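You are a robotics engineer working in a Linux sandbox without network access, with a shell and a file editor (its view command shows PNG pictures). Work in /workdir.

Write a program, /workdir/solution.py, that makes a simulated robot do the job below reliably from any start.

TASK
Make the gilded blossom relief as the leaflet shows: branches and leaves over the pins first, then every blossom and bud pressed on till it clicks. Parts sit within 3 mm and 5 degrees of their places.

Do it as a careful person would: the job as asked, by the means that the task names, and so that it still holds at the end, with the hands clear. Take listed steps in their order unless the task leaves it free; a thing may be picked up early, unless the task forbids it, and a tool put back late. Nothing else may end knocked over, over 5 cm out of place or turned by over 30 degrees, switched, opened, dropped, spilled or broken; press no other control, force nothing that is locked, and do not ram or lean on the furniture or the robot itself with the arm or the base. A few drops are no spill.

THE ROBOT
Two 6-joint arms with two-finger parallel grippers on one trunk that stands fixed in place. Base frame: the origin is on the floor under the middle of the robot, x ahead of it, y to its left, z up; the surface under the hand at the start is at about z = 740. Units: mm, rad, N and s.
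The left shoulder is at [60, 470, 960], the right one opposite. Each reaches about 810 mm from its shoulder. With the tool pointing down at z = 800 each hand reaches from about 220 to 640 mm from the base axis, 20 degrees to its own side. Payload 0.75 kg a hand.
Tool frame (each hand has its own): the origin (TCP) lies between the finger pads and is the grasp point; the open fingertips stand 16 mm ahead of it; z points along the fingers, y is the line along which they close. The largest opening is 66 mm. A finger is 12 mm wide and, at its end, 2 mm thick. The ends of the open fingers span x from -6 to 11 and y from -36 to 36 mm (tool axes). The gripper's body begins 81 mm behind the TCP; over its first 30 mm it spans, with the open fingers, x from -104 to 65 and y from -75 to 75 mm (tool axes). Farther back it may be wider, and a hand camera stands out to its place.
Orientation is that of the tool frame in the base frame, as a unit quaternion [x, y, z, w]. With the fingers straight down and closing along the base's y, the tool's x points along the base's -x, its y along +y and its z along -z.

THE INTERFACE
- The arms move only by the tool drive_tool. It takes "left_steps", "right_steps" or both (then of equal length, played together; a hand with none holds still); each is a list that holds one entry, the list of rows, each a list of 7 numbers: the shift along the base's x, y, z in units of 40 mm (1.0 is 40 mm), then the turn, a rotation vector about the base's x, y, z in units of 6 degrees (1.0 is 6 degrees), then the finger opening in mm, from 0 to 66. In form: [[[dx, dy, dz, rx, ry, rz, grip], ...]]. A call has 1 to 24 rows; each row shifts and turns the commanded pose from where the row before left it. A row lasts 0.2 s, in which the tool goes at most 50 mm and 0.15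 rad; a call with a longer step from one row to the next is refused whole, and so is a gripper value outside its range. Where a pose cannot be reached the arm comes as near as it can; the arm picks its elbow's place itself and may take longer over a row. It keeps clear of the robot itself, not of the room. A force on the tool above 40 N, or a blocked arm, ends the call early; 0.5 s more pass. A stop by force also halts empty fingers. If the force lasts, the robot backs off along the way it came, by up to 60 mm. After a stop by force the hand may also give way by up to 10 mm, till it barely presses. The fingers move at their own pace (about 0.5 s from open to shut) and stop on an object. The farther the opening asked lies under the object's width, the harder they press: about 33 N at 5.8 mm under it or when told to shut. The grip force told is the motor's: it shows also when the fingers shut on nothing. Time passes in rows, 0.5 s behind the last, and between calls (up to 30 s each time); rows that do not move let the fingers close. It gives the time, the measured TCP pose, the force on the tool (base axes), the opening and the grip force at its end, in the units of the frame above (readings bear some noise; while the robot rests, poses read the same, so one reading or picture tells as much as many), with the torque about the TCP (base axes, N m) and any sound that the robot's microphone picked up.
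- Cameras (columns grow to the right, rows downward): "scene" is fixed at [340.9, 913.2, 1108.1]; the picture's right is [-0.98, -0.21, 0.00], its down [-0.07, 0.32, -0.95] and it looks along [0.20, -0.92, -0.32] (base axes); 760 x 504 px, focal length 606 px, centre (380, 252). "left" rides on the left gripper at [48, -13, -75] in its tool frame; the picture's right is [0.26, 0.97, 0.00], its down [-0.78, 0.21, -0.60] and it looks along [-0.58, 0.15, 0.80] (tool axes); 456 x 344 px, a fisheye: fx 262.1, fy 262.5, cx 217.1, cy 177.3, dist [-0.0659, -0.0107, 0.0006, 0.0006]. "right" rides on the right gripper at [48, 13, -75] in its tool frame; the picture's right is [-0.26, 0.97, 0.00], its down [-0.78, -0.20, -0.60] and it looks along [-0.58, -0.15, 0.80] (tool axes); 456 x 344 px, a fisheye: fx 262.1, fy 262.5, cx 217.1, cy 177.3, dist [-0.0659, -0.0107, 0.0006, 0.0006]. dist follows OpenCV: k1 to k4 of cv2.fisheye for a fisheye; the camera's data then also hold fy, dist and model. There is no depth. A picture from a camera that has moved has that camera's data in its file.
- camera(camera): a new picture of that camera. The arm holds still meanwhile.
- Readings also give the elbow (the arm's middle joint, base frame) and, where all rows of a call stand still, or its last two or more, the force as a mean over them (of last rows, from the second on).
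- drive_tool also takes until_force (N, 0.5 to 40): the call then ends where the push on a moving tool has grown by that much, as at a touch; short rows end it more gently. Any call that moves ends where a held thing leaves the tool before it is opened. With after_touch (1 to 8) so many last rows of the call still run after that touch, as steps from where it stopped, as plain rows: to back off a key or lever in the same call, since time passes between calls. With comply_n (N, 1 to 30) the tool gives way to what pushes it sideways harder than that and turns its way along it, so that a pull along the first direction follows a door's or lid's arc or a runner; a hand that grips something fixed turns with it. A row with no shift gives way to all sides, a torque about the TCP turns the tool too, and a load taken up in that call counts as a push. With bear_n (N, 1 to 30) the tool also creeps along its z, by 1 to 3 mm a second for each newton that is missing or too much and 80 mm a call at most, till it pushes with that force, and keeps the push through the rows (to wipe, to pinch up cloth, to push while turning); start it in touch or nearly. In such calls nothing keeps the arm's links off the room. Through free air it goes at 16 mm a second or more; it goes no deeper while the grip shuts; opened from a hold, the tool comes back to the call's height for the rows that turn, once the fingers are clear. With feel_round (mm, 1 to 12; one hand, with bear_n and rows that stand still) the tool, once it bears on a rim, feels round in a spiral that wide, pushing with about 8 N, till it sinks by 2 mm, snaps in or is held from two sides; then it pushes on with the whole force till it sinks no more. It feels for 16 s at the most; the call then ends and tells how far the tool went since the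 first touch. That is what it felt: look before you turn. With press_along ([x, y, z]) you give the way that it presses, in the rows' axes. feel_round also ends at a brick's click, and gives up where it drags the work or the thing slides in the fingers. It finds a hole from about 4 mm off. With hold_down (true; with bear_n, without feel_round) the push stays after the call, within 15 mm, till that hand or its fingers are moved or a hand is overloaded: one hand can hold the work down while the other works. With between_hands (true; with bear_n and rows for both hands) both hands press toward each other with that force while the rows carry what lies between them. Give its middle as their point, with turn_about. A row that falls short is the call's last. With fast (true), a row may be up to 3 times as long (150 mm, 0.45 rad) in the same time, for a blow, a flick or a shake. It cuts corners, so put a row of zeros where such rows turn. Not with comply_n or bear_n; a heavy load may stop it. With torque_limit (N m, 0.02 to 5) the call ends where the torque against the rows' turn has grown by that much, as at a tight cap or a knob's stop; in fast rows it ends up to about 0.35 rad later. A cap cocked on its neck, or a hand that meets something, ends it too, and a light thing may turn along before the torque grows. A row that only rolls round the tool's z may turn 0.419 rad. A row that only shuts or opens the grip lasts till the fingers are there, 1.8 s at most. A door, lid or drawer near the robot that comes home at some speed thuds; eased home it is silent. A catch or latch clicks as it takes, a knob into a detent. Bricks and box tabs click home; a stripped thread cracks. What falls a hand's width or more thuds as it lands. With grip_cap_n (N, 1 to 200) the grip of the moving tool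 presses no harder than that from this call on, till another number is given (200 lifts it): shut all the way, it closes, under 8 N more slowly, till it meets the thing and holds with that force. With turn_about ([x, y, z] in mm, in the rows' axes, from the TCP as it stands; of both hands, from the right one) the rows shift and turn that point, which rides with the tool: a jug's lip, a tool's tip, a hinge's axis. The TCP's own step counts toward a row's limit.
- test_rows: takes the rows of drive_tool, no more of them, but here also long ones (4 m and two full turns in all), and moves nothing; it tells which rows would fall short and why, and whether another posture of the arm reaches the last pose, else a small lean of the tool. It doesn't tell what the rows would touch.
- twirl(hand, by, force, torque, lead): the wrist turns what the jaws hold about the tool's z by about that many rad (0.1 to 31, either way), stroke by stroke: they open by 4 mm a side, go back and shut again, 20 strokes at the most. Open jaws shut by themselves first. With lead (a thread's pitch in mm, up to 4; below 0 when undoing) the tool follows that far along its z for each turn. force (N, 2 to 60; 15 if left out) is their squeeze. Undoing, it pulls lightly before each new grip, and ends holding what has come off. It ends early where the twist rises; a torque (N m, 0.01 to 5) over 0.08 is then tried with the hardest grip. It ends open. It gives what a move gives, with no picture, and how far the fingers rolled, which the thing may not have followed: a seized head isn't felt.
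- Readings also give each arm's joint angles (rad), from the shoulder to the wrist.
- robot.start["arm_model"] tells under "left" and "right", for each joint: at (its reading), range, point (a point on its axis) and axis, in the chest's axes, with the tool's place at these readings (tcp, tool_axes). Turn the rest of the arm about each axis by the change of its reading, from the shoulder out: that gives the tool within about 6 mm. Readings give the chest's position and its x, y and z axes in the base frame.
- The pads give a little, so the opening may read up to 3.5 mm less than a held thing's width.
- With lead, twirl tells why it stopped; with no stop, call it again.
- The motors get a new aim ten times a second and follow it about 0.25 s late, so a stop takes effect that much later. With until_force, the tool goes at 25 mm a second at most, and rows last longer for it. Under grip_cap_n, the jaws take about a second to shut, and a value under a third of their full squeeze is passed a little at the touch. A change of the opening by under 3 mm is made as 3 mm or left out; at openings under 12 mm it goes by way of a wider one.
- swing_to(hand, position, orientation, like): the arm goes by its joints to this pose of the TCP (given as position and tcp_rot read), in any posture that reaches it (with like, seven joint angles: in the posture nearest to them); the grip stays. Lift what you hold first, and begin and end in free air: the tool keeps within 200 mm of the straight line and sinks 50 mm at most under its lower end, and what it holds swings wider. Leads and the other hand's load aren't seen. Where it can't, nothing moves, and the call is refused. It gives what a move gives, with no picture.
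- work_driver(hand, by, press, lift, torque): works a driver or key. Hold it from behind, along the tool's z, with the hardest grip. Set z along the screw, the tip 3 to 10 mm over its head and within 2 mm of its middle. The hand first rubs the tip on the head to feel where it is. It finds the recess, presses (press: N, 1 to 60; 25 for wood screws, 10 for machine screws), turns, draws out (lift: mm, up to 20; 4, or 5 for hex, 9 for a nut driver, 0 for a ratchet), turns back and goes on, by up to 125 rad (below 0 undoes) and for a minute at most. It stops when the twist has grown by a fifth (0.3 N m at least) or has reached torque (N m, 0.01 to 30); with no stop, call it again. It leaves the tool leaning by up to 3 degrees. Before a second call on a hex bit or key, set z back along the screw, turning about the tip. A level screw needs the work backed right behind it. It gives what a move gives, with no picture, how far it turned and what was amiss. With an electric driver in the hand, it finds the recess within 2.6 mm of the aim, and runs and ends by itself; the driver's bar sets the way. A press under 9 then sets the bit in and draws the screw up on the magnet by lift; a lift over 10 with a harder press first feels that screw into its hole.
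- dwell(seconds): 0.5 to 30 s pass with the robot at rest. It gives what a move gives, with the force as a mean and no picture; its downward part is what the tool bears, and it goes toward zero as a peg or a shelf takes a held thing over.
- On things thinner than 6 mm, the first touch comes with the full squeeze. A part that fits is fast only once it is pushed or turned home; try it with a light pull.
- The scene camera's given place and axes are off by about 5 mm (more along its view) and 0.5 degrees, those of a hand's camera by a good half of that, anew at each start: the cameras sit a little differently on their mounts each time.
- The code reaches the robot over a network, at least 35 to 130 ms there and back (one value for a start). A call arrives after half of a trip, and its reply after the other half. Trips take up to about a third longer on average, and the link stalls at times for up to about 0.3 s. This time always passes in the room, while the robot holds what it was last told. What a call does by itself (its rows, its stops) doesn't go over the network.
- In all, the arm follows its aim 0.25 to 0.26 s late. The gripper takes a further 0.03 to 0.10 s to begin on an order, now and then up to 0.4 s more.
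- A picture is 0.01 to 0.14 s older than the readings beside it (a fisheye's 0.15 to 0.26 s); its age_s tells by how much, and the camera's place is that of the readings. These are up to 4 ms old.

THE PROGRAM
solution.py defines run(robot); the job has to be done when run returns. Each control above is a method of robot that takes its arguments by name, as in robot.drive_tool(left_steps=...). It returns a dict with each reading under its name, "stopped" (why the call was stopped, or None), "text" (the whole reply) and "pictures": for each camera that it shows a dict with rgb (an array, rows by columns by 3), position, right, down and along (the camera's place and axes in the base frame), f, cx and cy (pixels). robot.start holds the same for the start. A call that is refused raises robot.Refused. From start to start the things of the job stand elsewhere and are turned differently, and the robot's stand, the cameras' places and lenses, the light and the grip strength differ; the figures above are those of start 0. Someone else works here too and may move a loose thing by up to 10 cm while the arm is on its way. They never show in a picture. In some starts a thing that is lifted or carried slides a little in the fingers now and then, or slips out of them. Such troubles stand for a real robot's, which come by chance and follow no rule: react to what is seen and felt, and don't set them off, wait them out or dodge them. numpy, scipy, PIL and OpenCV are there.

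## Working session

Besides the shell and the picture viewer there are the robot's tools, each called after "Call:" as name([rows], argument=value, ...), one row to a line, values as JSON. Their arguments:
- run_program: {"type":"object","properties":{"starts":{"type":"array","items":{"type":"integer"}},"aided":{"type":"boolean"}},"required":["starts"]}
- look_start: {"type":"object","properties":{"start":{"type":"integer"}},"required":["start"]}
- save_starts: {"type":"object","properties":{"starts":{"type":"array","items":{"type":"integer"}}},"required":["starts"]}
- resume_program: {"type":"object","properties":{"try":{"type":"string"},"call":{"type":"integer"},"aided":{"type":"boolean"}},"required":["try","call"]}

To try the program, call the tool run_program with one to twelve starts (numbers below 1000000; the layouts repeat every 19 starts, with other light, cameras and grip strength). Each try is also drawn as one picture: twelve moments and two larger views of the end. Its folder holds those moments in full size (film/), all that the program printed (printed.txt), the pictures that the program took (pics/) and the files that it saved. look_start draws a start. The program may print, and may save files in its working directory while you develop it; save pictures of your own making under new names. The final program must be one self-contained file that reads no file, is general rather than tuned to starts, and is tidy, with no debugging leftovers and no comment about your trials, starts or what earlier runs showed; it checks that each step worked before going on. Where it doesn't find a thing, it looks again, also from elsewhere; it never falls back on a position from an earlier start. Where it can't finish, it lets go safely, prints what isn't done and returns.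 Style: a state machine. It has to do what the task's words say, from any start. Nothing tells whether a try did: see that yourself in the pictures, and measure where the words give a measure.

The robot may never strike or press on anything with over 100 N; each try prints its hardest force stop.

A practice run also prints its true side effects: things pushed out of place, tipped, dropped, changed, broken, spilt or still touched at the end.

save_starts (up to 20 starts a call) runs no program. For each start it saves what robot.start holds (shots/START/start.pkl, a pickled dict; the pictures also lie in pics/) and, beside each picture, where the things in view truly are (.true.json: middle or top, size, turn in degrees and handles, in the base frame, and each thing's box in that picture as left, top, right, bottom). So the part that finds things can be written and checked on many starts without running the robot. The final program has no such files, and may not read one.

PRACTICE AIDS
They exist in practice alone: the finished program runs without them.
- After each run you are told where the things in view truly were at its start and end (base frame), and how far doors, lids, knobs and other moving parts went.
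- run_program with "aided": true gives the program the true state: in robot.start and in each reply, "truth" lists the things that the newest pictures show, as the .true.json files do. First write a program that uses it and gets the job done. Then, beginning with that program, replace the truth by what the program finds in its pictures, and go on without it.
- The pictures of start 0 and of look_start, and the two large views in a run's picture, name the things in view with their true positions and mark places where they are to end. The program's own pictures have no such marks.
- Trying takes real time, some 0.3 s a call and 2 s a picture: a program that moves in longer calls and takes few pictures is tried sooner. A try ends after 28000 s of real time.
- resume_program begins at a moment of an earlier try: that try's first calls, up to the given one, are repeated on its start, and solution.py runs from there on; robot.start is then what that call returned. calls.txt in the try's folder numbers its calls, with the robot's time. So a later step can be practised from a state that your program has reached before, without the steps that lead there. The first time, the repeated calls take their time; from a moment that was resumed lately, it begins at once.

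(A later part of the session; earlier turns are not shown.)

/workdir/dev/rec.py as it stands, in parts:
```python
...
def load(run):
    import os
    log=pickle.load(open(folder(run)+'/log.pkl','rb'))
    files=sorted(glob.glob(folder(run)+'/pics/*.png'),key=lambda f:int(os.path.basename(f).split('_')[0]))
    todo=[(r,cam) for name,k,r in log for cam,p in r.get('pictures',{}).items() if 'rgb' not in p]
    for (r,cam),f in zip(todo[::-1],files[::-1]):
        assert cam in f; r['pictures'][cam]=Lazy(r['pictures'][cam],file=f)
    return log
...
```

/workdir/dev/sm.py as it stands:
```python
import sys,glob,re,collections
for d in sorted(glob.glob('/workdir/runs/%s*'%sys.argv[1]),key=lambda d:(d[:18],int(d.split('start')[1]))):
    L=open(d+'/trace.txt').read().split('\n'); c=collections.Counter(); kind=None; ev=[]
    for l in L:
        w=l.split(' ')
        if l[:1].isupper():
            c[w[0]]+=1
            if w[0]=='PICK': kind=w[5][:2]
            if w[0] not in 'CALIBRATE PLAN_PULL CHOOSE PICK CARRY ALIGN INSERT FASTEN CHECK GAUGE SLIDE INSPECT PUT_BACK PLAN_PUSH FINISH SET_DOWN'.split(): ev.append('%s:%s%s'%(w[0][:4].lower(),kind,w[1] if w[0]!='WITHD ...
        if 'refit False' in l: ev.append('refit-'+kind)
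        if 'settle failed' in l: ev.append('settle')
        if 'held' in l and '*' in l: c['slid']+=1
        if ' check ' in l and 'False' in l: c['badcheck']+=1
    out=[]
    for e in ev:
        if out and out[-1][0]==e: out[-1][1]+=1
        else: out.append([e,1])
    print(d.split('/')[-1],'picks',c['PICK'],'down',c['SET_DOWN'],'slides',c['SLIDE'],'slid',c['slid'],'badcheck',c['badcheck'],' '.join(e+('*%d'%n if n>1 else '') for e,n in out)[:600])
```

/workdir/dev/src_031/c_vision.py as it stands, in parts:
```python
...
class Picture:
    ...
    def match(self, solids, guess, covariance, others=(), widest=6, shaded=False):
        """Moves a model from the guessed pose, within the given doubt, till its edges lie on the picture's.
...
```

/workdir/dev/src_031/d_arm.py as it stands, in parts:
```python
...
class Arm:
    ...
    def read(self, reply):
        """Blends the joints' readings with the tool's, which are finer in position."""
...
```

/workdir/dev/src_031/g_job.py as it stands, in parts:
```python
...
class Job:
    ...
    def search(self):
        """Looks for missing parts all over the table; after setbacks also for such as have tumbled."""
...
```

```bash
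cd /workdir/dev; python3 sm.py 032
```

```text
032_start40 picks 25 down 5 slides 5 slid 12 badcheck 1 with:bu pres:bu#1114
032_start41 picks 26 down 5 slides 6 slid 13 badcheck 3 reco:th#181 hunt:th#181 sear:th#302 settle
032_start42 picks 23 down 3 slides 4 slid 5 badcheck 3 sear:None#51
032_start43 picks 25 down 5 slides 5 slid 7 badcheck 1 with:bu
032_start44 picks 24 down 4 slides 5 slid 7 badcheck 1 sear:None#51 with:le with:pi
032_start45 picks 26 down 4 slides 5 slid 9 badcheck 3 sear:None#51 reco:th#182 hunt:th#182 reco:lo#242 hunt:lo#242 with:pi
032_start46 picks 23 down 3 slides 4 slid 8 badcheck 3 sear:None#51 settle
032_start47 picks 27 down 6 slides 5 slid 8 badcheck 1 sear:None#51 with:be settle with:pi*2 with:bu
032_start48 picks 25 down 5 slides 5 slid 7 badcheck 1 sear:None#51 sear:be#339 with:wh
032_start49 picks 28 down 9 slides 5 slid 4 badcheck 1 sear:None#51 with:le pres:bu#1124 pres:bu#1141 pres:bu#1159 pres:bu#1180 pres:bu#1199 pres:bu#1217 pres:bu#1237 pres:bu#1255 pres:bu#1275 pres:bu#1294 pres:bu#1311
032_start50 picks 13 down 5 slides 5 slid 3 badcheck 0 refit-le hunt:le#332 sear:le#412 sear:le#631 sear:le#707 sear:le#792 sear:le#876 sear:le#953
032_start51 picks 26 down 5 slides 5 slid 5 badcheck 1 sear:None#51 with:lo refit-le hunt:le#364
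```

```bash
cd /workdir/dev; awk '/^PICK.*bud/{p=1} p' ../runs/032_start49/trace.txt | grep -vE "^(CHOOSE|PLAN_PULL)|refit True|landing" | cut -c1-330 | awk '/^(CARRY)/{c++} c>=1' | head -52
```

```text
CARRY #1016 t1242 sb0
ALIGN #1018 t1246 sb0
  v167 held 0.86 42 w14.1 [-0.0 1.2 -0.0 0.1 -0.3 0.9]
  v168 held 0.92 45 w14.1 [-0.1 -0.9 -0.0 0.2 -0.1 -0.4]
GAUGE #1023 t1249 sb0
    gauged -1.0
    [0.1 3.5 39.5] [-1.2 4.9 38.9] [-0.2 5.1 40.3] [1.0 5.0 38.9]F2 [1.8 4.8 37.7]F2 [-0.1 4.9 35.2]F8 [-0.1 4.8 35.2]F6
INSERT #1032 t1259 sb0
FASTEN #1041 t1269 sb0
  v169 held 0.92 47 w14.1 [0.0 -2.0 -0.0 0.5 -0.0 -0.0]
   #1044 drive_tool None ['heard: snap']
    [-2.9 0.7 40.3] [-0.3 0.0 39.4] [-1.1 -0.2 39.7] [-0.4 -0.1 37.7]F1 [-0.8 -0.2 35.4]F2 [-0.6 -0.2 33.3]F2 [-0.6 -0.2 32.5]F4 [-0.7 -0.2 30.6]F4 P7[-0.6 -0.3 29.0][-0 -0 8]!
    end[-0.5 -0.2 29.1]
CHECK #1048 t1276 sb0
  v170 check bud at (85, 0) True 0.82 68 [1.3 0.7 0.0 -0.0 0.2 -0.9]
PICK #1051 t1277 sb0 right bud [382 -413 739] tilt 0 -> bud at (-40, -87)
    shut 14.4
CARRY #1060 t1288 sb0
ALIGN #1062 t1292 sb0
  v173 held 0.86 43 w14.4* [0.6 -8.9 0.1 -1.3 -0.5 5.2]
CARRY #1064 t1293 sb1
SET_DOWN #1064 t1293 sb2
  v174 held 0.92 48 w14.4 [-1.0 1.0 -0.0 -0.2 0.0 0.7]
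    F[-6 -1 2] F[-10 -3 9]
PICK #1078 t1310 sb2 right bud [488 -375 740] tilt 0 -> bud at (-40, -87)
    shut 14.4
CARRY #1087 t1318 sb2
ALIGN #1089 t1323 sb2
  v178 held 0.84 42 w14.3 [-1.6 0.3 0.0 2.9 0.2 0.6]
  v179 held 0.77 40 w14.3 [0.1 -0.7 -0.0 0.2 0.1 -0.4]
GAUGE #1094 t1326 sb2
    gauged -2.1
    [0.3 3.6 39.0] [-0.9 4.5 39.0] [0.5 5.0 40.7] [0.6 4.8 38.3]F1 [0.9 4.7 36.5]F2 [0.6 4.8 34.3]F8 [0.7 4.8 34.1]F10
INSERT #1103 t1336 sb2
FASTEN #1110 t1343 sb2
  v180 held 0.92 46 w14.3 [1.1 -0.9 -0.0 0.6 -0.3 -0.0]
    [0.3 0.0 39.8] [-1.5 -0.1 39.7] [-1.3 -0.3 37.4]F2 [-2.1 0.0 36.1]F7 [-0.7 0.4 34.1]F3 [-0.7 0.5 31.5]F2 P7[-0.6 -0.2 29.4][-1 0 8] P12[-0.4 -0.2 29.3][1 5 18] P17[-0.4 -0.2 29.2][1 8 22] P22[-0.4 -0.2 29.1][-0 4 27] P27[-0.5 -0.1 29.0][-1 2 29]
    end[-0.4 -0.1 29.5]
   #1120 drive_tool None ['heard: snap']
CHECK #1121 t1355 sb2
  v181 check bud at (-40, -87) True 0.81 70 [1.0 0.5 -0.0 -0.1 -0.3 -0.3]
PRESS_HOME #1124 t1357 sb2
   #1135 drive_tool stopped in row 3 (right hand): the force on the tool passed its limit at 44 N (the readings are from after the stop); the commanded pose is now the measured one []
    P8[0 -0 14] P16[-1 0 20] P22[0 2 27] P28[0 3 36] P33[1 2 -0] P37[2 7 36]
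CHECK #1138 t1373 sb3
  v183 check bud at (-40, -87) True 0.90 82 [1.0 2.5 -0.0 -0.4 -0.3 -0.0]
PRESS_HOME #1141 t1375 sb3
   #1154 drive_tool stopped in row 2 (right hand): the force on the tool passed its limit at 45 N (the readings are from after the stop); the commanded pose is now the measured one []
    P8[1 3 16] P16[2 4 24] P22[2 4 29] P28[-3 -2 36] P33[-2 -4 39] P37[1 2 0]
CHECK #1156 t1391 sb4
  v185 check bud at (-40, -87) True 0.94 90 [1.2 2.5 0.0 -0.5 -0.2 -0.3]
PRESS_HOME #1159 t1393 sb4
```

```bash
cd /workdir/dev; grep -B6 -A32 "refit False" ../runs/032_start50/trace.txt | grep -v "panel False" | cut -c1-160 | head -44; python3 - <<'E'
import rec
L=rec.load('032_start50'); last=None
for n,(name,k,r) in enumerate(L):
    if r.get('truth') and n>300:
        ls=[t['centre'] for t in r['truth'] if 'leaf' in t['name'] and t['centre'][2]<755]
        if ls and ls!=last: print(n,ls); last=ls
        if n>520: break
E
```

```text
CHOOSE #320 t408 sb0
INSPECT #320 t408 sb0
  v57 panel True 0.93 1064 [351.8 -39.6 739.9 -95.2] [-0.2 0.5 0.0 -3.2 -1.1 -0.4] 
CHOOSE #326 t413 sb0
PICK #326 t413 sb0 left leaf rosette [751 385 741] tilt 38 -> [510 400]
  v59 refit True 0.95 134 [0.0 0.3 0.4 1.4 -0.0 -0.6]
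  v60 refit False 0.00 0 [0.0 0.0 0.0 0.0 0.0 0.0]
HUNT #332 t422 sb1
  v61 fallen1 leaf rosette: 
  v62 fallen1 leaf rosette: 0.71 45 [829 362 19] lean 107 | 0.68 41 [819 359 16] lean 72
  v64 fallen2 leaf rosette: 0.42 82 [821 365 10] lean 53 | 0.41 82 [829 364 16] lean 128
  v65 fallen1 leaf rosette: 0.59 10 [750 304 17] lean 130 | 0.45 10 [742 295 14] lean 61
  v67 fallen2 leaf rosette: 0.25 26 [743 305 13] lean 62 | 0.20 21 [748 289 18] lean 126
  v68 fallen1 leaf rosette: 
  v69 fallen1 leaf rosette: 0.33 10 [756 297 15] lean 66 | 0.27 7 [753 308 15] lean 110
  v70 fallen1 leaf rosette: 0.70 38 [826 373 20] lean 120 | 0.65 31 [817 379 16] lean 59
  v72 fallen2 leaf rosette: 0.49 99 [827 365 18] lean 131 | 0.47 80 [819 364 11] lean 46
  v73 fallen1 leaf rosette: 0.64 25 [827 366 20] lean 110 | 0.61 22 [816 368 17] lean 69
  v75 fallen2 leaf rosette: 0.48 95 [828 364 17] lean 134 | 0.44 74 [819 362 12] lean 43
  v76 fallen1 leaf rosette: 0.74 40 [825 358 19] lean 118 | 0.76 38 [815 352 15] lean 62
  v78 fallen2 leaf rosette: 0.61 123 [828 364 3] lean 5 | 0.39 77 [826 368 15] lean 129
313 [[699.0, 138.0, 744.0], [760.0, 298.0, 744.0], [750.0, 387.0, 744.0]]
331 [[699.0, 138.0, 744.0], [760.0, 298.0, 744.0], [837.0, 367.0, 744.0]]
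499 [[760.0, 298.0, 744.0], [837.0, 367.0, 744.0]]
510 [[459.0, 251.0, 744.0], [760.0, 298.0, 744.0], [837.0, 367.0, 744.0]]
533 [[760.0, 298.0, 744.0], [837.0, 367.0, 744.0]]
```

```bash
cd /workdir/dev; cat > f8.py <<'E'
import pickle,glob,re,numpy as np,sys
for d in sorted(sum([glob.glob('/workdir/runs/%s_*'%r) for r in sys.argv[1:]],[])):
    try: L=pickle.load(open(d+'/log.pkl','rb'))
    except Exception: continue
    T=open(d+'/trace.txt').read().split('\n')
    st=[(int(l.split()[1][1:]),l) for l in T if re.match(r'[A-Z_]+ #',l)]
    picks=[(n,l) for n,l in st if l.startswith('PICK')]
    prev=None; out=[]
    for i,(n,l) in enumerate(picks):
        m=re.search(r'(left|right) (.*?) \[(\S+) (\S+) ',l); name=m.group(2); p=np.array([float(m.group(3)),float(m.group(4))])
        end=min([c for c,_ in st if c>n]+[len(L)-1])
        before=[r['truth'] for nm,k,r in L[:n+1] if r.get('truth')]
        seq=[(c,r['truth']) for c,(nm,k,r) in enumerate(L) if n<c<=end+3 and r.get('truth') and (c<=end or not [1 for cc,ll in st if cc==end and ll.startswith(('CARRY','SET_'))])]
        t0=None
        for tr in before[::-1]:
            c=[t for t in tr if t['name'].endswith(name) and np.hypot(*(np.array(t['centre'][:2])-p))<30]
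            if c: t0=c[0]; others=[t['centre'][:2] for t in tr if t['name']==t0['name'] and t is not t0]; break
        if t0 is None: continue
        for c,tr in seq:
            same=[np.array(t['centre'][:2]) for t in tr if t['name']==t0['name'] and t['centre'][2]<755]
            if same and min(np.hypot(*(s-t0['centre'][:2])) for s in same)>3:
                new=[s for s in same if all(np.hypot(*(s-o))>3 for o in others) and np.hypot(*(s-t0['centre'][:2]))<110]
                if new: out.append('pick%d %s t%s +%d %s->%s %.0fmm'%(i,name[:6],l.split()[2][1:],c-n,t0['centre'][:2],new[0].tolist(),np.hypot(*(new[0]-t0['centre'][:2])))); break
    if out: print(d[14:],'; '.join(out[:2]))
E
python3 f8.py 021 022 023 024 026 032; ls -d ../runs/02[1-46]_* ../runs/032* | wc -l
```

```text
022_start3 pick6 bent b t349 +10 [404.0, 299.0]->[407.0, 298.0] 3mm
022_start8 pick5 bent b t338 +13 [476.0, 279.0]->[479.0, 278.0] 3mm
023_start11 pick12 pink b t320 +17 [312.0, -182.0]->[318.0, -183.0] 6mm; pick14 pink b t367 +17 [318.0, -183.0]->[323.0, -190.0] 9mm
024_start11 pick25 white  t1166 +15 [417.0, -253.0]->[421.0, -202.0] 51mm; pick33 pink b t1468 +15 [418.0, -327.0]->[452.0, -332.0] 34mm
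026_start0 pick8 bent b t587 +18 [528.0, 211.0]->[598.0, 194.0] 72mm; pick15 white  t932 +16 [366.0, -298.0]->[383.0, -201.0] 98mm
026_start1 pick15 leaf r t930 +6 [701.0, 186.0]->[768.0, 205.0] 70mm
026_start2 pick26 pink b t1521 +15 [440.0, -249.0]->[464.0, -309.0] 65mm
026_start4 pick19 leaf r t1270 +5 [457.0, 258.0]->[468.0, 193.0] 66mm; pick23 white  t1450 +17 [341.0, -309.0]->[412.0, -333.0] 75mm
026_start5 pick26 pink b t1406 +3 [512.0, -323.0]->[513.0, -315.0] 8mm
026_start7 pick26 pink b t1489 +13 [379.0, 175.0]->[349.0, 179.0] 30mm; pick27 pink b t1569 +17 [349.0, 179.0]->[326.0, 179.0] 23mm
026_start8 pick13 leaf r t889 +5 [676.0, 185.0]->[714.0, 251.0] 76mm
026_start9 pick9 leaf r t618 +29 [485.0, 294.0]->[398.0, 303.0] 87mm; pick22 white  t1315 +17 [629.0, -312.0]->[557.0, -376.0] 96mm
032_start50 pick7 leaf r t413 +5 [750.0, 387.0]->[837.0, 367.0] 89mm
032_start51 pick7 leaf r t490 +5 [582.0, 250.0]->[620.0, 309.0] 70mm
45
```

```bash
cd /workdir/dev
cat > f9.py <<'E'
import pickle,cv2,numpy as np
o=[]
for s in range(0,19,2):
    p=pickle.load(open(f'/workdir/shots/{s}/start.pkl','rb'))['pictures']['scene']
    X,Y=np.meshgrid(np.arange(1100,550,-2.5),np.arange(560,-440,-2.5),indexing='ij')
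    d=np.stack([X,Y,X*0+740],-1)-p['position']; z=d@p['along']
    im=cv2.remap(np.asarray(p['rgb'])[...,::-1].copy(),(d@p['right']/z*p['f']+p['cx']).astype('f4'),(d@p['down']/z*p['f']+p['cy']).astype('f4'),1)
    for x in (700,800,900,1000): cv2.line(im,(0,int((1100-x)/2.5)),(8,int((1100-x)/2.5)),(0,0,255)); cv2.putText(im,str(x),(9,int((1100-x)/2.5)+4),0,.33,(0,0,255))
    for y in range(-400,500,200): cv2.putText(im,'|%d'%y,(int((560-y)/2.5)-1,216),0,.33,(0,0,255))
    o.append(im)
cv2.imwrite('a.png',np.vstack([np.hstack(o[i:i+3]) for i in (0,3,6)]))
E
python3 f9.py
```

```text
(no output)
```

View /workdir/dev/a.png

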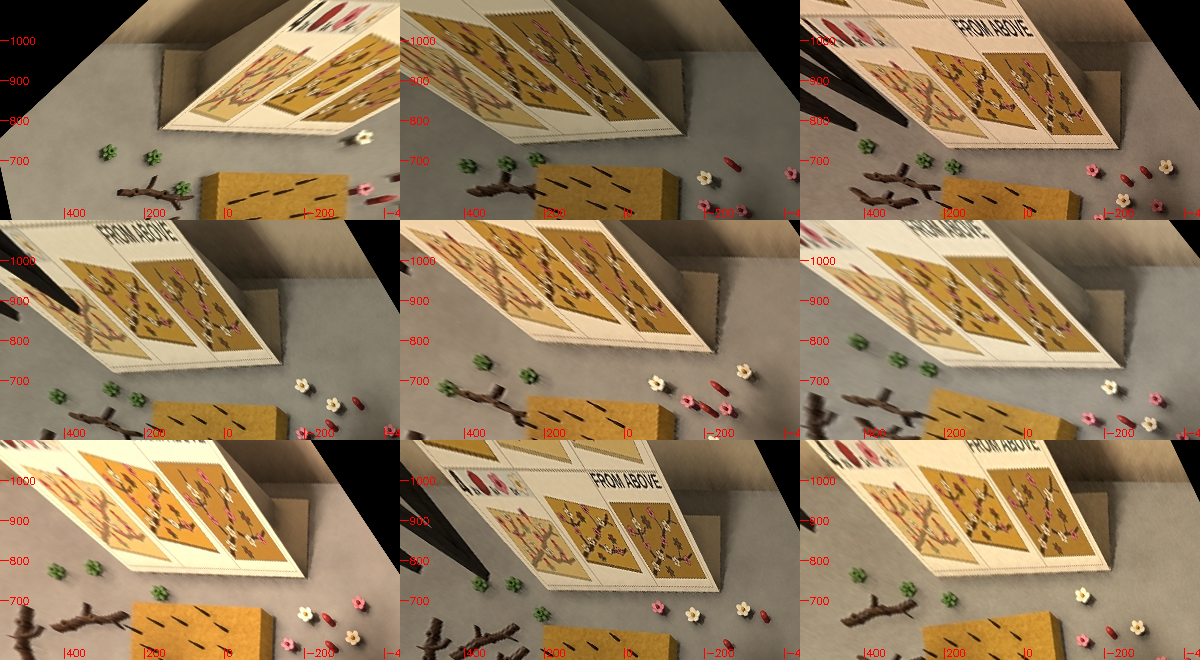

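```bash
cd /workdir/dev; wc -l src/*; cat src/a_geometry.py src/b_shapes.py
```

```text
   100 src/a_geometry.py
   224 src/b_shapes.py
   195 src/c_vision.py
   177 src/d_arm.py
   320 src/e_scene.py
   422 src/f_plan.py
   588 src/g_job.py
  2026 total
from functools import cache, cached_property
from itertools import chain, combinations, islice, permutations, product

import cv2
import numpy as np
from scipy.linalg import block_diag
from scipy.optimize import linear_sum_assignment
from scipy.spatial.transform import Rotation

UP = np.array([0., 0., 1.])
DEG = np.pi / 180


# ---------------------------------------------------------------- geometry

def first(items):
    return items[0]


def rx(a):
    return np.array([[1, 0, 0], [0, np.cos(a), -np.sin(a)], [0, np.sin(a), np.cos(a)]])


def ry(a):
    return np.array([[np.cos(a), 0, np.sin(a)], [0, 1, 0], [-np.sin(a), 0, np.cos(a)]])


def rz(a):
    return np.array([[np.cos(a), -np.sin(a), 0], [np.sin(a), np.cos(a), 0], [0, 0, 1]])


def expm(vector):
    return cv2.Rodrigues(np.asarray(vector, float))[0]


def logm(matrix):
    return Rotation.from_matrix(matrix).as_rotvec()


def frame(rotation=np.eye(3), position=(0, 0, 0)):
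    pose = np.eye(4)
    pose[:3, :3], pose[:3, 3] = rotation, position
    return pose


def shift(*position):
    return frame(position=np.ravel(position))


def flat(x, y, z, yaw):
    return frame(rz(yaw), (x, y, z))


def inv(pose):
    return frame(pose[:3, :3].T, -pose[:3, :3].T @ pose[:3, 3])


def apply(pose, points):
    return np.asarray(points) @ pose[:3, :3].T + pose[:3, 3]


def twist(six):
    """The pose for a rotation vector followed by a shift."""
    return frame(expm(six[:3]), six[3:])


def untwist(pose):
    return np.r_[logm(pose[:3, :3]), pose[:3, 3]]


def yaw_of(pose):
    return np.arctan2(pose[1, 0] - pose[0, 1], pose[0, 0] + pose[1, 1])


def lean_of(pose):
    return np.arccos(np.clip(pose[2, 2], -1, 1))


def wrap(angle, period=2 * np.pi):
    return (angle + period / 2) % period - period / 2


def norm(vector):
    return np.linalg.norm(vector, axis=-1)


def apart(a, b):
    """The level distance between two poses."""
    return norm(a[:2, 3] - b[:2, 3])


def spread(*sigmas):
    return np.diag(np.square(np.hstack(sigmas)))


def pointing(heading, tilt):
    """A tool that points down, leans out towards the heading and closes across it."""
    return rz(heading) @ ry(np.pi - tilt)


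# ---------------------------------------------------------------- what the things look like

COLOURS = {'table': (160, 150, 135), 'gold': (195, 140, 45), 'pin': (38, 27, 17), 'wood': (80, 52, 36),
           'pink': (215, 112, 118), 'ruby': (135, 42, 48), 'white': (240, 220, 190), 'amber': (205, 145, 42),
           'green': (120, 160, 75), 'red': (160, 38, 30), 'finger': (35, 30, 25)}
MATERIAL = {name: number for number, name in enumerate(COLOURS)}
CIRCLE = np.stack([np.cos(np.arange(32) * np.pi / 16), np.sin(np.arange(32) * np.pi / 16)], 1)


class Hull:
    """A convex solid given by its corners. Among others it is drawn as if it lay `lift` mm higher."""

    def __init__(self, colour, corners, lift=0):
        self.colour, self.corners = colour, np.asarray(corners, float)
        self.middle = self.corners.mean(0)
        self.radius = norm(self.corners - self.middle).max()
        self.key = self.middle + lift * UP

    def placed(self, pose):
        solid = Hull(self.colour, apply(pose, self.corners))
        solid.key = apply(pose, self.key)
        return solid

    def rim(self, eye):
        rays = self.corners - eye
        rays /= norm(rays)[:, None]
        axis = rays.mean(0) / norm(rays.mean(0))
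        if (rays @ axis).min() < .05:
            axis = -UP
        side = np.cross(axis, [.6, .8, .013])
        seen = np.stack([rays @ side, rays @ np.cross(axis, side)], 1) / np.maximum(rays @ axis, 1e-3)[:, None]
        return self.corners[cv2.convexHull(seen.astype(np.float32) * 1000, returnPoints=False)[:, 0]]


class Ellipsoid:
    def __init__(self, colour, middle, axes, lift=0):
        self.colour, self.middle, self.axes = colour, np.asarray(middle, float), np.asarray(axes, float)
        self.radius = norm(self.axes.T).max()
        self.key = self.middle + lift * UP

    def placed(self, pose):
        solid = Ellipsoid(self.colour, apply(pose, self.middle), pose[:3, :3] @ self.axes)
        solid.key = apply(pose, self.key)
        return solid

    def rim(self, eye):
        c = np.linalg.solve(self.axes, eye - self.middle)
        a = np.cross(c, [.6, .8, .013])
        b = np.cross(c, a)
        circle = CIRCLE @ np.array([a / norm(a), b / norm(b)]) * np.sqrt(max(1 - 1 / (c @ c), 1e-6))
        return (c / (c @ c) + circle) @ self.axes.T + self.middle


def moved(solids, pose):
    return [solid.placed(pose) for solid in solids]


def lathe(colour, x, y, profile, lift=0):
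    """A round solid from pairs of radius and height."""
    return Hull(colour, [(x + r * c, y + r * s, z) for r, z in profile for c, s in CIRCLE], lift)


def hole(x, y, radius, height, lift):
    return lathe('pin', x, y, [(radius, height), (radius, height + .02)], lift)


def ring(colour, x, y, radius, height):
    return [lathe(colour, x, y, [(radius, 0), (radius, height)]), hole(x, y, 4.2, height, 18), hole(x, y, 4.2, 0, -18)]


def petals(colour, count, out, height, rise, sizes):
    turns = [rz(2 * np.pi * k / count) for k in range(count)]
    return [Ellipsoid(colour, turn @ [out, 0, height], turn @ ry(-rise) @ np.diag(sizes)) for turn in turns]


FINGER_TIP = np.array([(x, y, 16.9) for x in (-1.1, 8.9) for y in (-.1, 1.85)])
FINGER_WAIST = np.array([(x, y, -35) for x in (-19.8, 19.2) for y in (5.05, 24.5)])
FINGER_ROOT = np.array([(x, y, z) for x in (-21, 21)
                        for y, z in ((4.6, -30), (23, -30), (33, -35), (37, -44), (37, -64), (7, -64))])


def finger_solids(opening):
    """Both fingers' wedges, then their roots, in the tool's axes."""
    return [Hull('finger', (corners + [0, opening / 2, 0]) * [1, side, 1])
            for corners in (np.vstack([FINGER_TIP, FINGER_WAIST]), FINGER_ROOT) for side in (1, -1)]


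class Kind:
    """A sort of thing. Its origin is on its underside; `discs` (x, y, radius, top) cover it.

    `bared` is how it looks when light falls on its underside."""

    def __init__(self, name, colour, solids, folds, level, discs, holes=((0, 0),)):
        self.name, self.colour, self.solids, self.level, self.upright = name, colour, solids, level, self
        self.period, self.attitude, self.bared = 2 * np.pi / folds, np.eye(4), solids
        self.turns = [frame(rz(yaw)) for yaw in np.linspace(0, 2 * np.pi, min(folds, 24), False)]
        self.discs, self.holes = np.array(discs, float), np.array(holes, float)
        self.skin = np.vstack([solid.rim(solid.middle + eye) for solid in solids for eye in np.eye(3) * 1e4])
        self.skin[:, 2] = np.minimum(self.skin[:, 2], self.discs[:, 3].max())
        self.radius = norm(self.skin[:, :2]).max()
        self.cell = 5. if self.radius > 150 else 2. if self.radius > 40 else 1.25
        self.yaws = np.linspace(0, self.period, int(np.ceil(self.period * self.radius / self.cell / 2.5)), False)

    @cached_property
    def plans(self):
        return self.stencils(1e4 * UP)

    def stencils(self, eye):
        """For each yaw, weights on a level grid as seen from the eye: positive on the kind's colour, negative round it."""
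        half, stencils = int(1.1 * self.radius / self.cell) + 7, []
        for yaw in self.yaws:
            inside = np.zeros((2 * half + 1,) * 2, np.uint8)
            for solid in self.solids:
                if solid.colour == self.colour:
                    rays = solid.rim(eye @ rz(yaw)) @ rz(yaw).T - eye
                    rim = (eye + rays * (self.level - eye[2]) / rays[:, 2:])[:, :2] / self.cell + half
                    cv2.fillPoly(inside, [np.round((rim - (rim - rim.mean(0)) * .04) * 16).astype(np.int32)], 1, shift=4)
            halo = cv2.dilate(inside, cv2.getStructuringElement(cv2.MORPH_ELLIPSE, (9, 9))) - inside
            stencils.append((inside / inside.sum() - halo / halo.sum()).astype(np.float32))
        return stencils


class Tumbled(Kind):
    """A kind as it lies after a fall; `attitude` is the upright kind's pose in its axes."""

    def __init__(self, upright, rotation):
        heights = upright.skin @ rotation[2]
        attitude = frame(rotation, (*-rotation[:2, 2] * upright.level, -heights.min()))
        middles = apply(attitude, upright.discs[:, [0, 1, 3]] * (1, 1, .5))
        radii = np.hypot(upright.discs[:, 2], upright.discs[:, 3] / 2)
        discs = np.c_[middles[:, :2], radii, np.minimum(middles[:, 2] + radii, np.ptp(heights))]
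        super().__init__('tumbled ' + upright.name, upright.colour, moved(upright.bared, attitude), 1,
                         np.ptp(heights) / 2, discs)
        self.upright, self.attitude = upright, attitude


def blossom(name, colour, heart, out, length, width):
    crown = petals(colour, 5, out, 10.9, .22, (length, width, 1.5))
    crown.append(Ellipsoid(heart, (0, 0, 11.7), np.diag([4.53, 4.53, 3.2]), 14))
    socket = [(7.3, 0), (7.3, 8)]
    kind = Kind(name, colour, crown + [lathe('pin', 0, 0, socket, -14)], 5, 11, [(0, 0, out + length, 14)])
    kind.bared = crown + [lathe(colour, 0, 0, socket, -14), hole(0, 0, 2.4, 0, -40)]
    return kind


def branch(name, holes, *limbs):
    """Limbs are chains of (u, v, width, height) in the panel's axes; the origin lies between the holes."""
    middle = np.mean(holes, 0)
    holes = holes - middle
    section = [(-1, 0), (1, 0)] + [(np.cos(a), .5 + .5 * np.sin(a)) for a in np.linspace(0, np.pi, 11)]
    solids, discs, spans = [], [(x, y, 9, 9) for x, y in holes], []
    for limb in limbs:
        knots = np.array(limb, float) - [*middle, 0, 0]
        for a, b in zip(knots, knots[1:]):
            length = norm((b - a)[:2])
            step = (b - a) / length
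            a, b = [end + sign * 6 * step * (norm(holes - end[:2]).min() < 1) for end, sign in ((a, 1), (b, -1))]
            across = np.array([-step[1], step[0]])
            solids.append(Hull('wood', [(*(k[:2] + across * s * k[2] / 2), z * k[3])
                                        for k in (a, b) for s, z in section]))
            discs += [(x, y, w / 2 + .5, h) for x, y, w, h in np.linspace(a, b, int(length / 5) + 1)]
            spans.append((a, b))
    for x, y in holes:
        solids += ring('wood', x, y, 8.9, 9)
    kind = Kind(name, 'wood', solids, 1, 5, discs, holes)
    kind.spans, kind.middle = spans, middle
    return kind


WHITE = blossom('white blossom', 'white', 'amber', 10.36, 7.58, 6.87)
PINK = blossom('pink blossom', 'pink', 'ruby', 9.25, 6.05, 5.78)
BUD = Kind('bud', 'red', [lathe('red', 0, 0, [(7.48, 0), (7.48, 11)]), hole(0, 0, 2.8, 0, -20),
                          Ellipsoid('red', (0, 0, 10), np.diag([7.95, 7.95, 8.6]))], 360, 10, [(0, 0, 8, 19)])
LEAF = Kind('leaf rosette', 'green',
            petals('green', 6, 12.41, 5, .138, (6.92, 4.72, 2.94)) + ring('green', 0, 0, 8.4, 8.2), 6, 5, [(0, 0, 19.3, 8.2)])
BRANCHES = [
    branch('thick branch', [(-105, -70), (-45, -35)],
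           [(-141.8, -99.9, 15.4, 9.3), (-105, -70, 14.6, 9.1), (-73.1, -57.9, 14.1, 9.4), (-45, -35, 13.3, 9.4),
            (-18.2, -19.9, 13, 9)]),
    branch('long branch', [(20, 8), (75, 50)],
           [(-6.3, -12.2, 12.9, 8.9), (20, 8, 12.1, 8.8), (44.6, 34.2, 11, 9.2), (75, 50, 10.5, 8.6),
            (105.8, 64.2, 9.2, 9), (133.2, 92.4, 8.1, 8.8)],
           [(44.6, 33.6, 7.8, 6.2), (42.1, 56, 5.9, 6.2), (34.3, 75.5, 4.2, 6.2)],
           [(108, 63.7, 7.5, 6.2), (135.9, 56.2, 4.5, 6.2)]),
    branch('forked branch', [(-88, -5), (-75, 55)],
           [(-77.9, -44.1, 12.6, 8.9), (-88, -5, 11.8, 8.6), (-87.8, 26.1, 10.3, 9.2), (-75, 55, 9.4, 8.9),
            (-62, 96.2, 8.1, 9)],
           [(-86.9, 26.1, 7.3, 6.2), (-60, 30.2, 6, 6.2), (-40, 45.8, 4.3, 6.2)],
           [(-88.7, 26, 7.4, 6.2), (-102.1, 26.1, 5.9, 6.2), (-116.1, 32.1, 4, 6.2)]),
    branch('bent branch', [(25, -55), (90, -50)],
           [(-14.3, -35.8, 12.9, 8.7), (25, -55, 12, 8.6), (58.2, -46.9, 10.8, 9.1), (90, -50, 9.5, 8.6),
            (136.1, -29.8, 8.7, 8.7)],
           [(58.8, -45.4, 7.5, 6.2), (72.1, -20.9, 4.3, 6.2)])]
CLICKING = [BUD, PINK, WHITE]
KINDS = BRANCHES + [LEAF] + CLICKING


@cache
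def attitudes(kind):
    """A kind turned over in steps, a branch about its length."""
    if kind in BRANCHES:
        length = np.r_[kind.spans[0][0][:2] / norm(kind.spans[0][0][:2]), 0]
        turns = [expm(length * angle) for angle in np.arange(1, 8) * np.pi / 4]
    else:
        spins = [0] if kind is BUD else [0, kind.period / 2]
        turns = [ry(lean * DEG) @ rz(spin) for lean in (30, 60, 90, 120, 150) for spin in spins] + [ry(np.pi)]
    return [kind] + [Tumbled(kind, turn) for turn in turns]


# The leaflet's design, in the panel's axes: u along its long side, v up the picture.
LEAF_PINS = [(-20, 60), (85, 0), (-40, -87)]
PINK_PINS = [(-125, 36), (-88, -5), (20, 8), (30, 85), (90, -50)]
WHITE_PINS = [(-105, -70), (-75, 55), (-45, -35), (25, -55), (75, 50)]
PINS = np.array(LEAF_PINS + PINK_PINS + WHITE_PINS, float)
HALF_PANEL = np.array([149.3, 109.1])
FACE, SHOULDER, PIN_TOP = 20., 29., 36.2
PIN_TIP = [(2.44, 28.5)] + [(2.44 * np.cos(a), 32.7 + 3.3 * np.sin(a)) for a in np.linspace(0, 1.45, 5)]
PANEL = Kind('panel', 'gold',
             [Hull('gold', [(*(HALF_PANEL * (u, v)), z) for u in (-1, 1) for v in (-1, 1) for z in (0, FACE)], -1e6)]
             + [lathe('pin', u, v, [(3.65, FACE), (3.65, 28.5)], -4) for u, v in PINS]
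             + [lathe('pin', u, v, PIN_TIP) for u, v in PINS],
             2, FACE, [(0, 0, norm(HALF_PANEL), 0)] + [(u, v, 3.7, PIN_TOP) for u, v in PINS])
```

```bash
cd /workdir/dev; cat src/c_vision.py
```

```text
# ---------------------------------------------------------------- pictures

def shades(rgb):
    """Brightness and two colour differences, all logarithmic."""
    log = np.log(np.asarray(rgb, np.float32) + 12)
    return np.stack([.2 * log.sum(-1), log[..., 0] - log[..., 1], .7 * (log[..., 1] - log[..., 2])], -1)


SHADES = shades(list(COLOURS.values()))


def sample(image, pixels):
    return cv2.remap(image, pixels.astype(np.float32), None, cv2.INTER_LINEAR, borderMode=cv2.BORDER_REPLICATE)


class Match:
    """A model laid on a picture: its pose in the camera's axes, how sure that is, and how well the edges agree."""

    def __init__(self, pose, covariance, agreeing=0, visible=0):
        self.pose, self.covariance, self.agreeing, self.visible = pose, covariance, agreeing, visible
        self.score = agreeing / (visible + 4)
        self.merit = agreeing * self.score


class Picture:
    """A picture of a hand's fisheye camera. Bodies are pairs of solids and a pose in the camera's axes."""

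    def __init__(self, data):
        self.rgb = np.asarray(data['rgb'])
        self.size = np.array(self.rgb.shape[1::-1])
        u, _, vt = np.linalg.svd(np.array([data['right'], data['down'], data['along']], float).T)
        self.told = frame(u @ vt, data['position'])
        self.focal = np.array([data['f'], data['fy']])
        self.centre = np.array([data['cx'], data['cy']])
        self.lens = np.r_[data['dist'][::-1], 1]
        self.shades = shades(self.rgb)
        self.light = (self.rgb.astype(np.float32) / 255) ** 2.2 * 255
        self.hidden = np.zeros(self.size[::-1] * 2, bool)

    def project(self, points):
        off = np.maximum(np.hypot(points[..., 0], points[..., 1]), 1e-9)
        angle = np.minimum(np.arctan2(off, points[..., 2]), 1.6)
        return points[..., :2] * (angle * np.polyval(self.lens, angle ** 2) / off)[..., None] * self.focal + self.centre

    def shows(self, pixels):
        inside = ((pixels > 4) & (pixels < self.size - 5)).all(-1) & (norm(pixels - self.size / 2) < 236)
        return inside & ~self.lookup(self.hidden, pixels)

    def lookup(self, fine, pixels):
        """Reads an image of twice the picture's resolution."""
        at = np.clip(np.round(pixels * 2 + .5).astype(int), 0, self.size * 2 - 1)
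        return fine[at[..., 1], at[..., 0]]

    def outlines(self, bodies, own=False):
        """For each solid in front of the camera: its distance, `own`, its material, its rim and the rim's pixels."""
        found = []
        for solids, pose in bodies:
            eye = inv(pose)[:3, 3]
            for solid in solids:
                middle = apply(pose, solid.middle)
                if middle[2] + solid.radius < .5 * norm(middle):
                    continue
                rim = solid.rim(eye)
                rim = np.vstack([rim, rim[:1]])
                rays = (rim - eye) / norm(rim - eye)[:, None]
                way = np.r_[0, np.cumsum(norm(np.diff(rays, axis=0)) + 1e-9)] * self.focal[0]
                steps = np.linspace(0, way[-1], max(12, int(way[-1] / (5 if solid.radius > 100 else 1.6))), False)
                rim = np.stack([np.interp(steps, way, column) for column in rim.T], 1)
                found.append((norm(solid.key - eye), own, MATERIAL[solid.colour], rim,
                              self.project(apply(pose, rim))))
        return found

    def paint(self, outlines):
        """An image of the outlines' numbers, from 1 on."""
        numbers = np.zeros(self.hidden.shape, np.uint16)
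        for number, outline in enumerate(outlines):
            cv2.fillPoly(numbers, [np.round((outline[4] * 2 + .5) * 16).astype(np.int32)], number + 1, shift=4)
        return numbers

    def hide(self, body, margin):
        disc = cv2.getStructuringElement(cv2.MORPH_ELLIPSE, (4 * margin + 1,) * 2)
        self.hidden |= cv2.dilate(self.paint(self.outlines([body])), disc) > 0

    def edges(self, body, others):
        """A body's visible edge points among other outlines, their pixels and normals, and both sides' materials."""
        found = sorted(self.outlines([body], True) + others, key=lambda outline: -outline[0])
        numbers = self.paint(found)
        materials = np.array([MATERIAL['table']] + [outline[2] for outline in found])
        parts = [(np.zeros((0, 3)), np.zeros((0, 2)), np.zeros((0, 2)), np.zeros(0, int))]
        for number, (_, own, _, rim, pixels) in enumerate(found):
            if own:
                normals = (np.roll(pixels, -1, 0) - np.roll(pixels, 1, 0))[:, ::-1] * (1, -1)
                normals *= np.sign((normals * (pixels - pixels.mean(0))).sum()) / (norm(normals)[:, None] + 1e-9)
                parts.append((rim, pixels, normals, np.full(len(rim), number + 1)))
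        points, pixels, normals, own = map(np.concatenate, zip(*parts))
        deep, within, beyond, far = (self.lookup(numbers, pixels + off * normals) for off in (-2.2, -1, 1.2, 2.6))
        inner, outer = materials[own], materials[beyond]
        keep = ((materials[deep] == inner) & (materials[within] == inner) & (beyond < own) & (outer != inner)
                & (materials[far] == outer) & self.shows(pixels)
                & ((inner != MATERIAL['finger']) | (points[:, 2] > -22)))
        return points[keep], pixels[keep], normals[keep], inner[keep], outer[keep]

    def seek(self, pixels, normals, inner, outer, reach, shaded=False):
        """How far along its normal each edge really lies, and whether it was found.

        In the fingers' shade the materials don't tell an edge's contrast, so it is measured."""
        steps = np.arange(-reach - 3, reach + 3.01, .5)
        lines = pixels[:, None] + steps[None, :, None] * normals[:, None]
        seen = sample(self.shades, lines)
        contrast = seen[:, :4].mean(1) - seen[:, -4:].mean(1) if shaded else SHADES[inner] - SHADES[outer]
        contrast /= np.maximum((contrast ** 2).sum(1), .05)[:, None]
        level = np.einsum('ijk,ik->ij', seen, contrast)
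        count, rows = len(steps) - 12, np.arange(len(pixels))
        fall = sum(level[:, 6 - k:6 - k + count] - level[:, 6 + k:6 + k + count] for k in (1, 2, 3, 4)) / 3.2
        best = (np.minimum(fall, .8 + .2 * fall) * np.exp(-.5 * (steps[6:-6] / (1.1 * reach)) ** 2)).argmax(1)
        light = sample(self.light, lines)[rows[:, None], best[:, None] + np.arange(13)]
        outside = light[:, 10:12].mean(1)
        change = light[:, 1:3].mean(1) - outside
        # Leaving out the background's own colour keeps its shadows from shifting the edge.
        alike = outside * ((change * outside).sum(1) / ((outside ** 2).sum(1) + 1e-6))[:, None]
        axis = change if shaded else change - .9 * alike
        share = np.einsum('ijk,ik->ij', light, axis / ((change * axis).sum(1) + 1e-4)[:, None])
        slope = np.maximum(-np.diff(share), 0)[:, 1:-1] ** 2
        off = steps[6 + best] + slope @ (np.arange(10) - 4.5) * .5 / (slope.sum(1) + 1e-6)
        return off, (fall[rows, best] > .3) & (best > 0) & (best < count - 1)

    def match(self, solids, guess, covariance, others=(), widest=6, shaded=False):
        """Moves a model from the guessed pose, within the given doubt, till its edges lie on the picture's.

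        A seventh unknown is how far blur has moved all the edges outward."""
        prior, x, others = np.linalg.inv(block_diag(covariance, .15 ** 2)), np.zeros(7), self.outlines(others)
        for reach in [reach for reach in (24, 16, 10, 6, 4, 2, 2) if reach <= widest]:
            points, pixels, normals, inner, outer = self.edges((solids, guess @ twist(x[:6])), others)
            if len(points) < 8:
                return Match(guess, covariance)
            off, found = self.seek(pixels, normals, inner, outer, reach, shaded)
            aims = (pixels * normals).sum(1) + off

            def miss(seven):
                return (self.project(apply(guess @ twist(seven[:6]), points)) * normals).sum(1) + seven[6] - aims

            for _ in range(3):
                misses = miss(x)
                slopes = np.stack([miss(x + step) - misses for step in np.eye(7) * 1e-4], 1) / 1e-4
                weights = found / (1 + (misses / (.4 * reach)) ** 2) ** 2 / (.3 * reach) ** 2
                information = slopes.T @ (slopes * weights[:, None]) + prior
                x = x - np.linalg.solve(information, slopes.T @ (weights * misses) + prior @ x)
        agreeing = (found & (abs(miss(x)) < 1)).sum()
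        return Match(guess @ twist(x[:6]), np.linalg.inv(information)[:6, :6], agreeing, len(points))

    def candidates(self, kind, camera, floor, middle, half, count, aslant=False):
        """Scores and rough poses for a kind on a level floor, from its colour in a square of the floor.

        Aslant, the kind's height is allowed for, and one spot may give several yaws."""
        ticks = np.arange(-half - kind.radius, half + kind.radius, kind.cell)
        grid = np.stack([*np.meshgrid(ticks + middle[0], ticks + middle[1]),
                         np.full((len(ticks),) * 2, floor + kind.level)], -1)
        pixels = self.project(apply(inv(camera), grid))
        seen = self.shows(pixels)
        if seen.sum() < 50:
            return []
        view = sample(self.shades, pixels)
        bright = np.where(seen, view[..., 0], np.median(view[seen][:, 0]))
        ground = cv2.medianBlur((bright * 70).astype(np.uint8), int(32 / kind.cell) * 2 + 1) / np.float32(70)
        share = colour_share(kind.colour, bright - ground, view[..., 1], view[..., 2] / .7)
        stencils = kind.stencils(camera[:3, 3] - (*middle[:2], floor)) if aslant else kind.plans
        share = np.pad(np.where(seen, share, .4).astype(np.float32), len(stencils[0]) // 2, 'edge')
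        scores = np.array([cv2.matchTemplate(share, stencil, cv2.TM_CCORR) for stencil in stencils])
        found = []
        while len(found) < count and scores.max() > .2:
            turn, row, column = np.unravel_index(scores.argmax(), scores.shape)
            found.append((scores.max(), flat(*grid[row, column, :2], floor, kind.yaws[turn])))
            for alike in np.flatnonzero(abs(wrap(kind.yaws - kind.yaws[turn])) < (.7 if aslant else 4)):
                scores[alike][norm(grid - grid[row, column]) < 25] = 0
        return found


def colour_share(colour, bright, red, yellow):
    """0 to 1: how well a pixel suits a colour, from its brightness over the ground and its two tints."""
    def over(value, limit, width=.1):
        return np.clip((value - limit) / width + .5, 0, 1)

    if colour == 'gold':
        return over(yellow, .6, .2) * over(red, .05) * over(bright, -.5)
    if colour == 'green':
        return over(-red, .07)
    if colour == 'red':
        return over(red, .8, .2)
    if colour == 'pink':
        return over(red, .3) * over(-yellow, -.15) * over(-red, -1., .2)
    if colour == 'white':
        return over(bright, .08, .08) * over(-red, -.27) * over(red, -.08) * over(-yellow, -.55, .2)
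    return over(-bright, .22, .16) * over(red, .14) * over(-red, -.7) * over(-yellow, -.65, .2) * over(yellow, .02)
```

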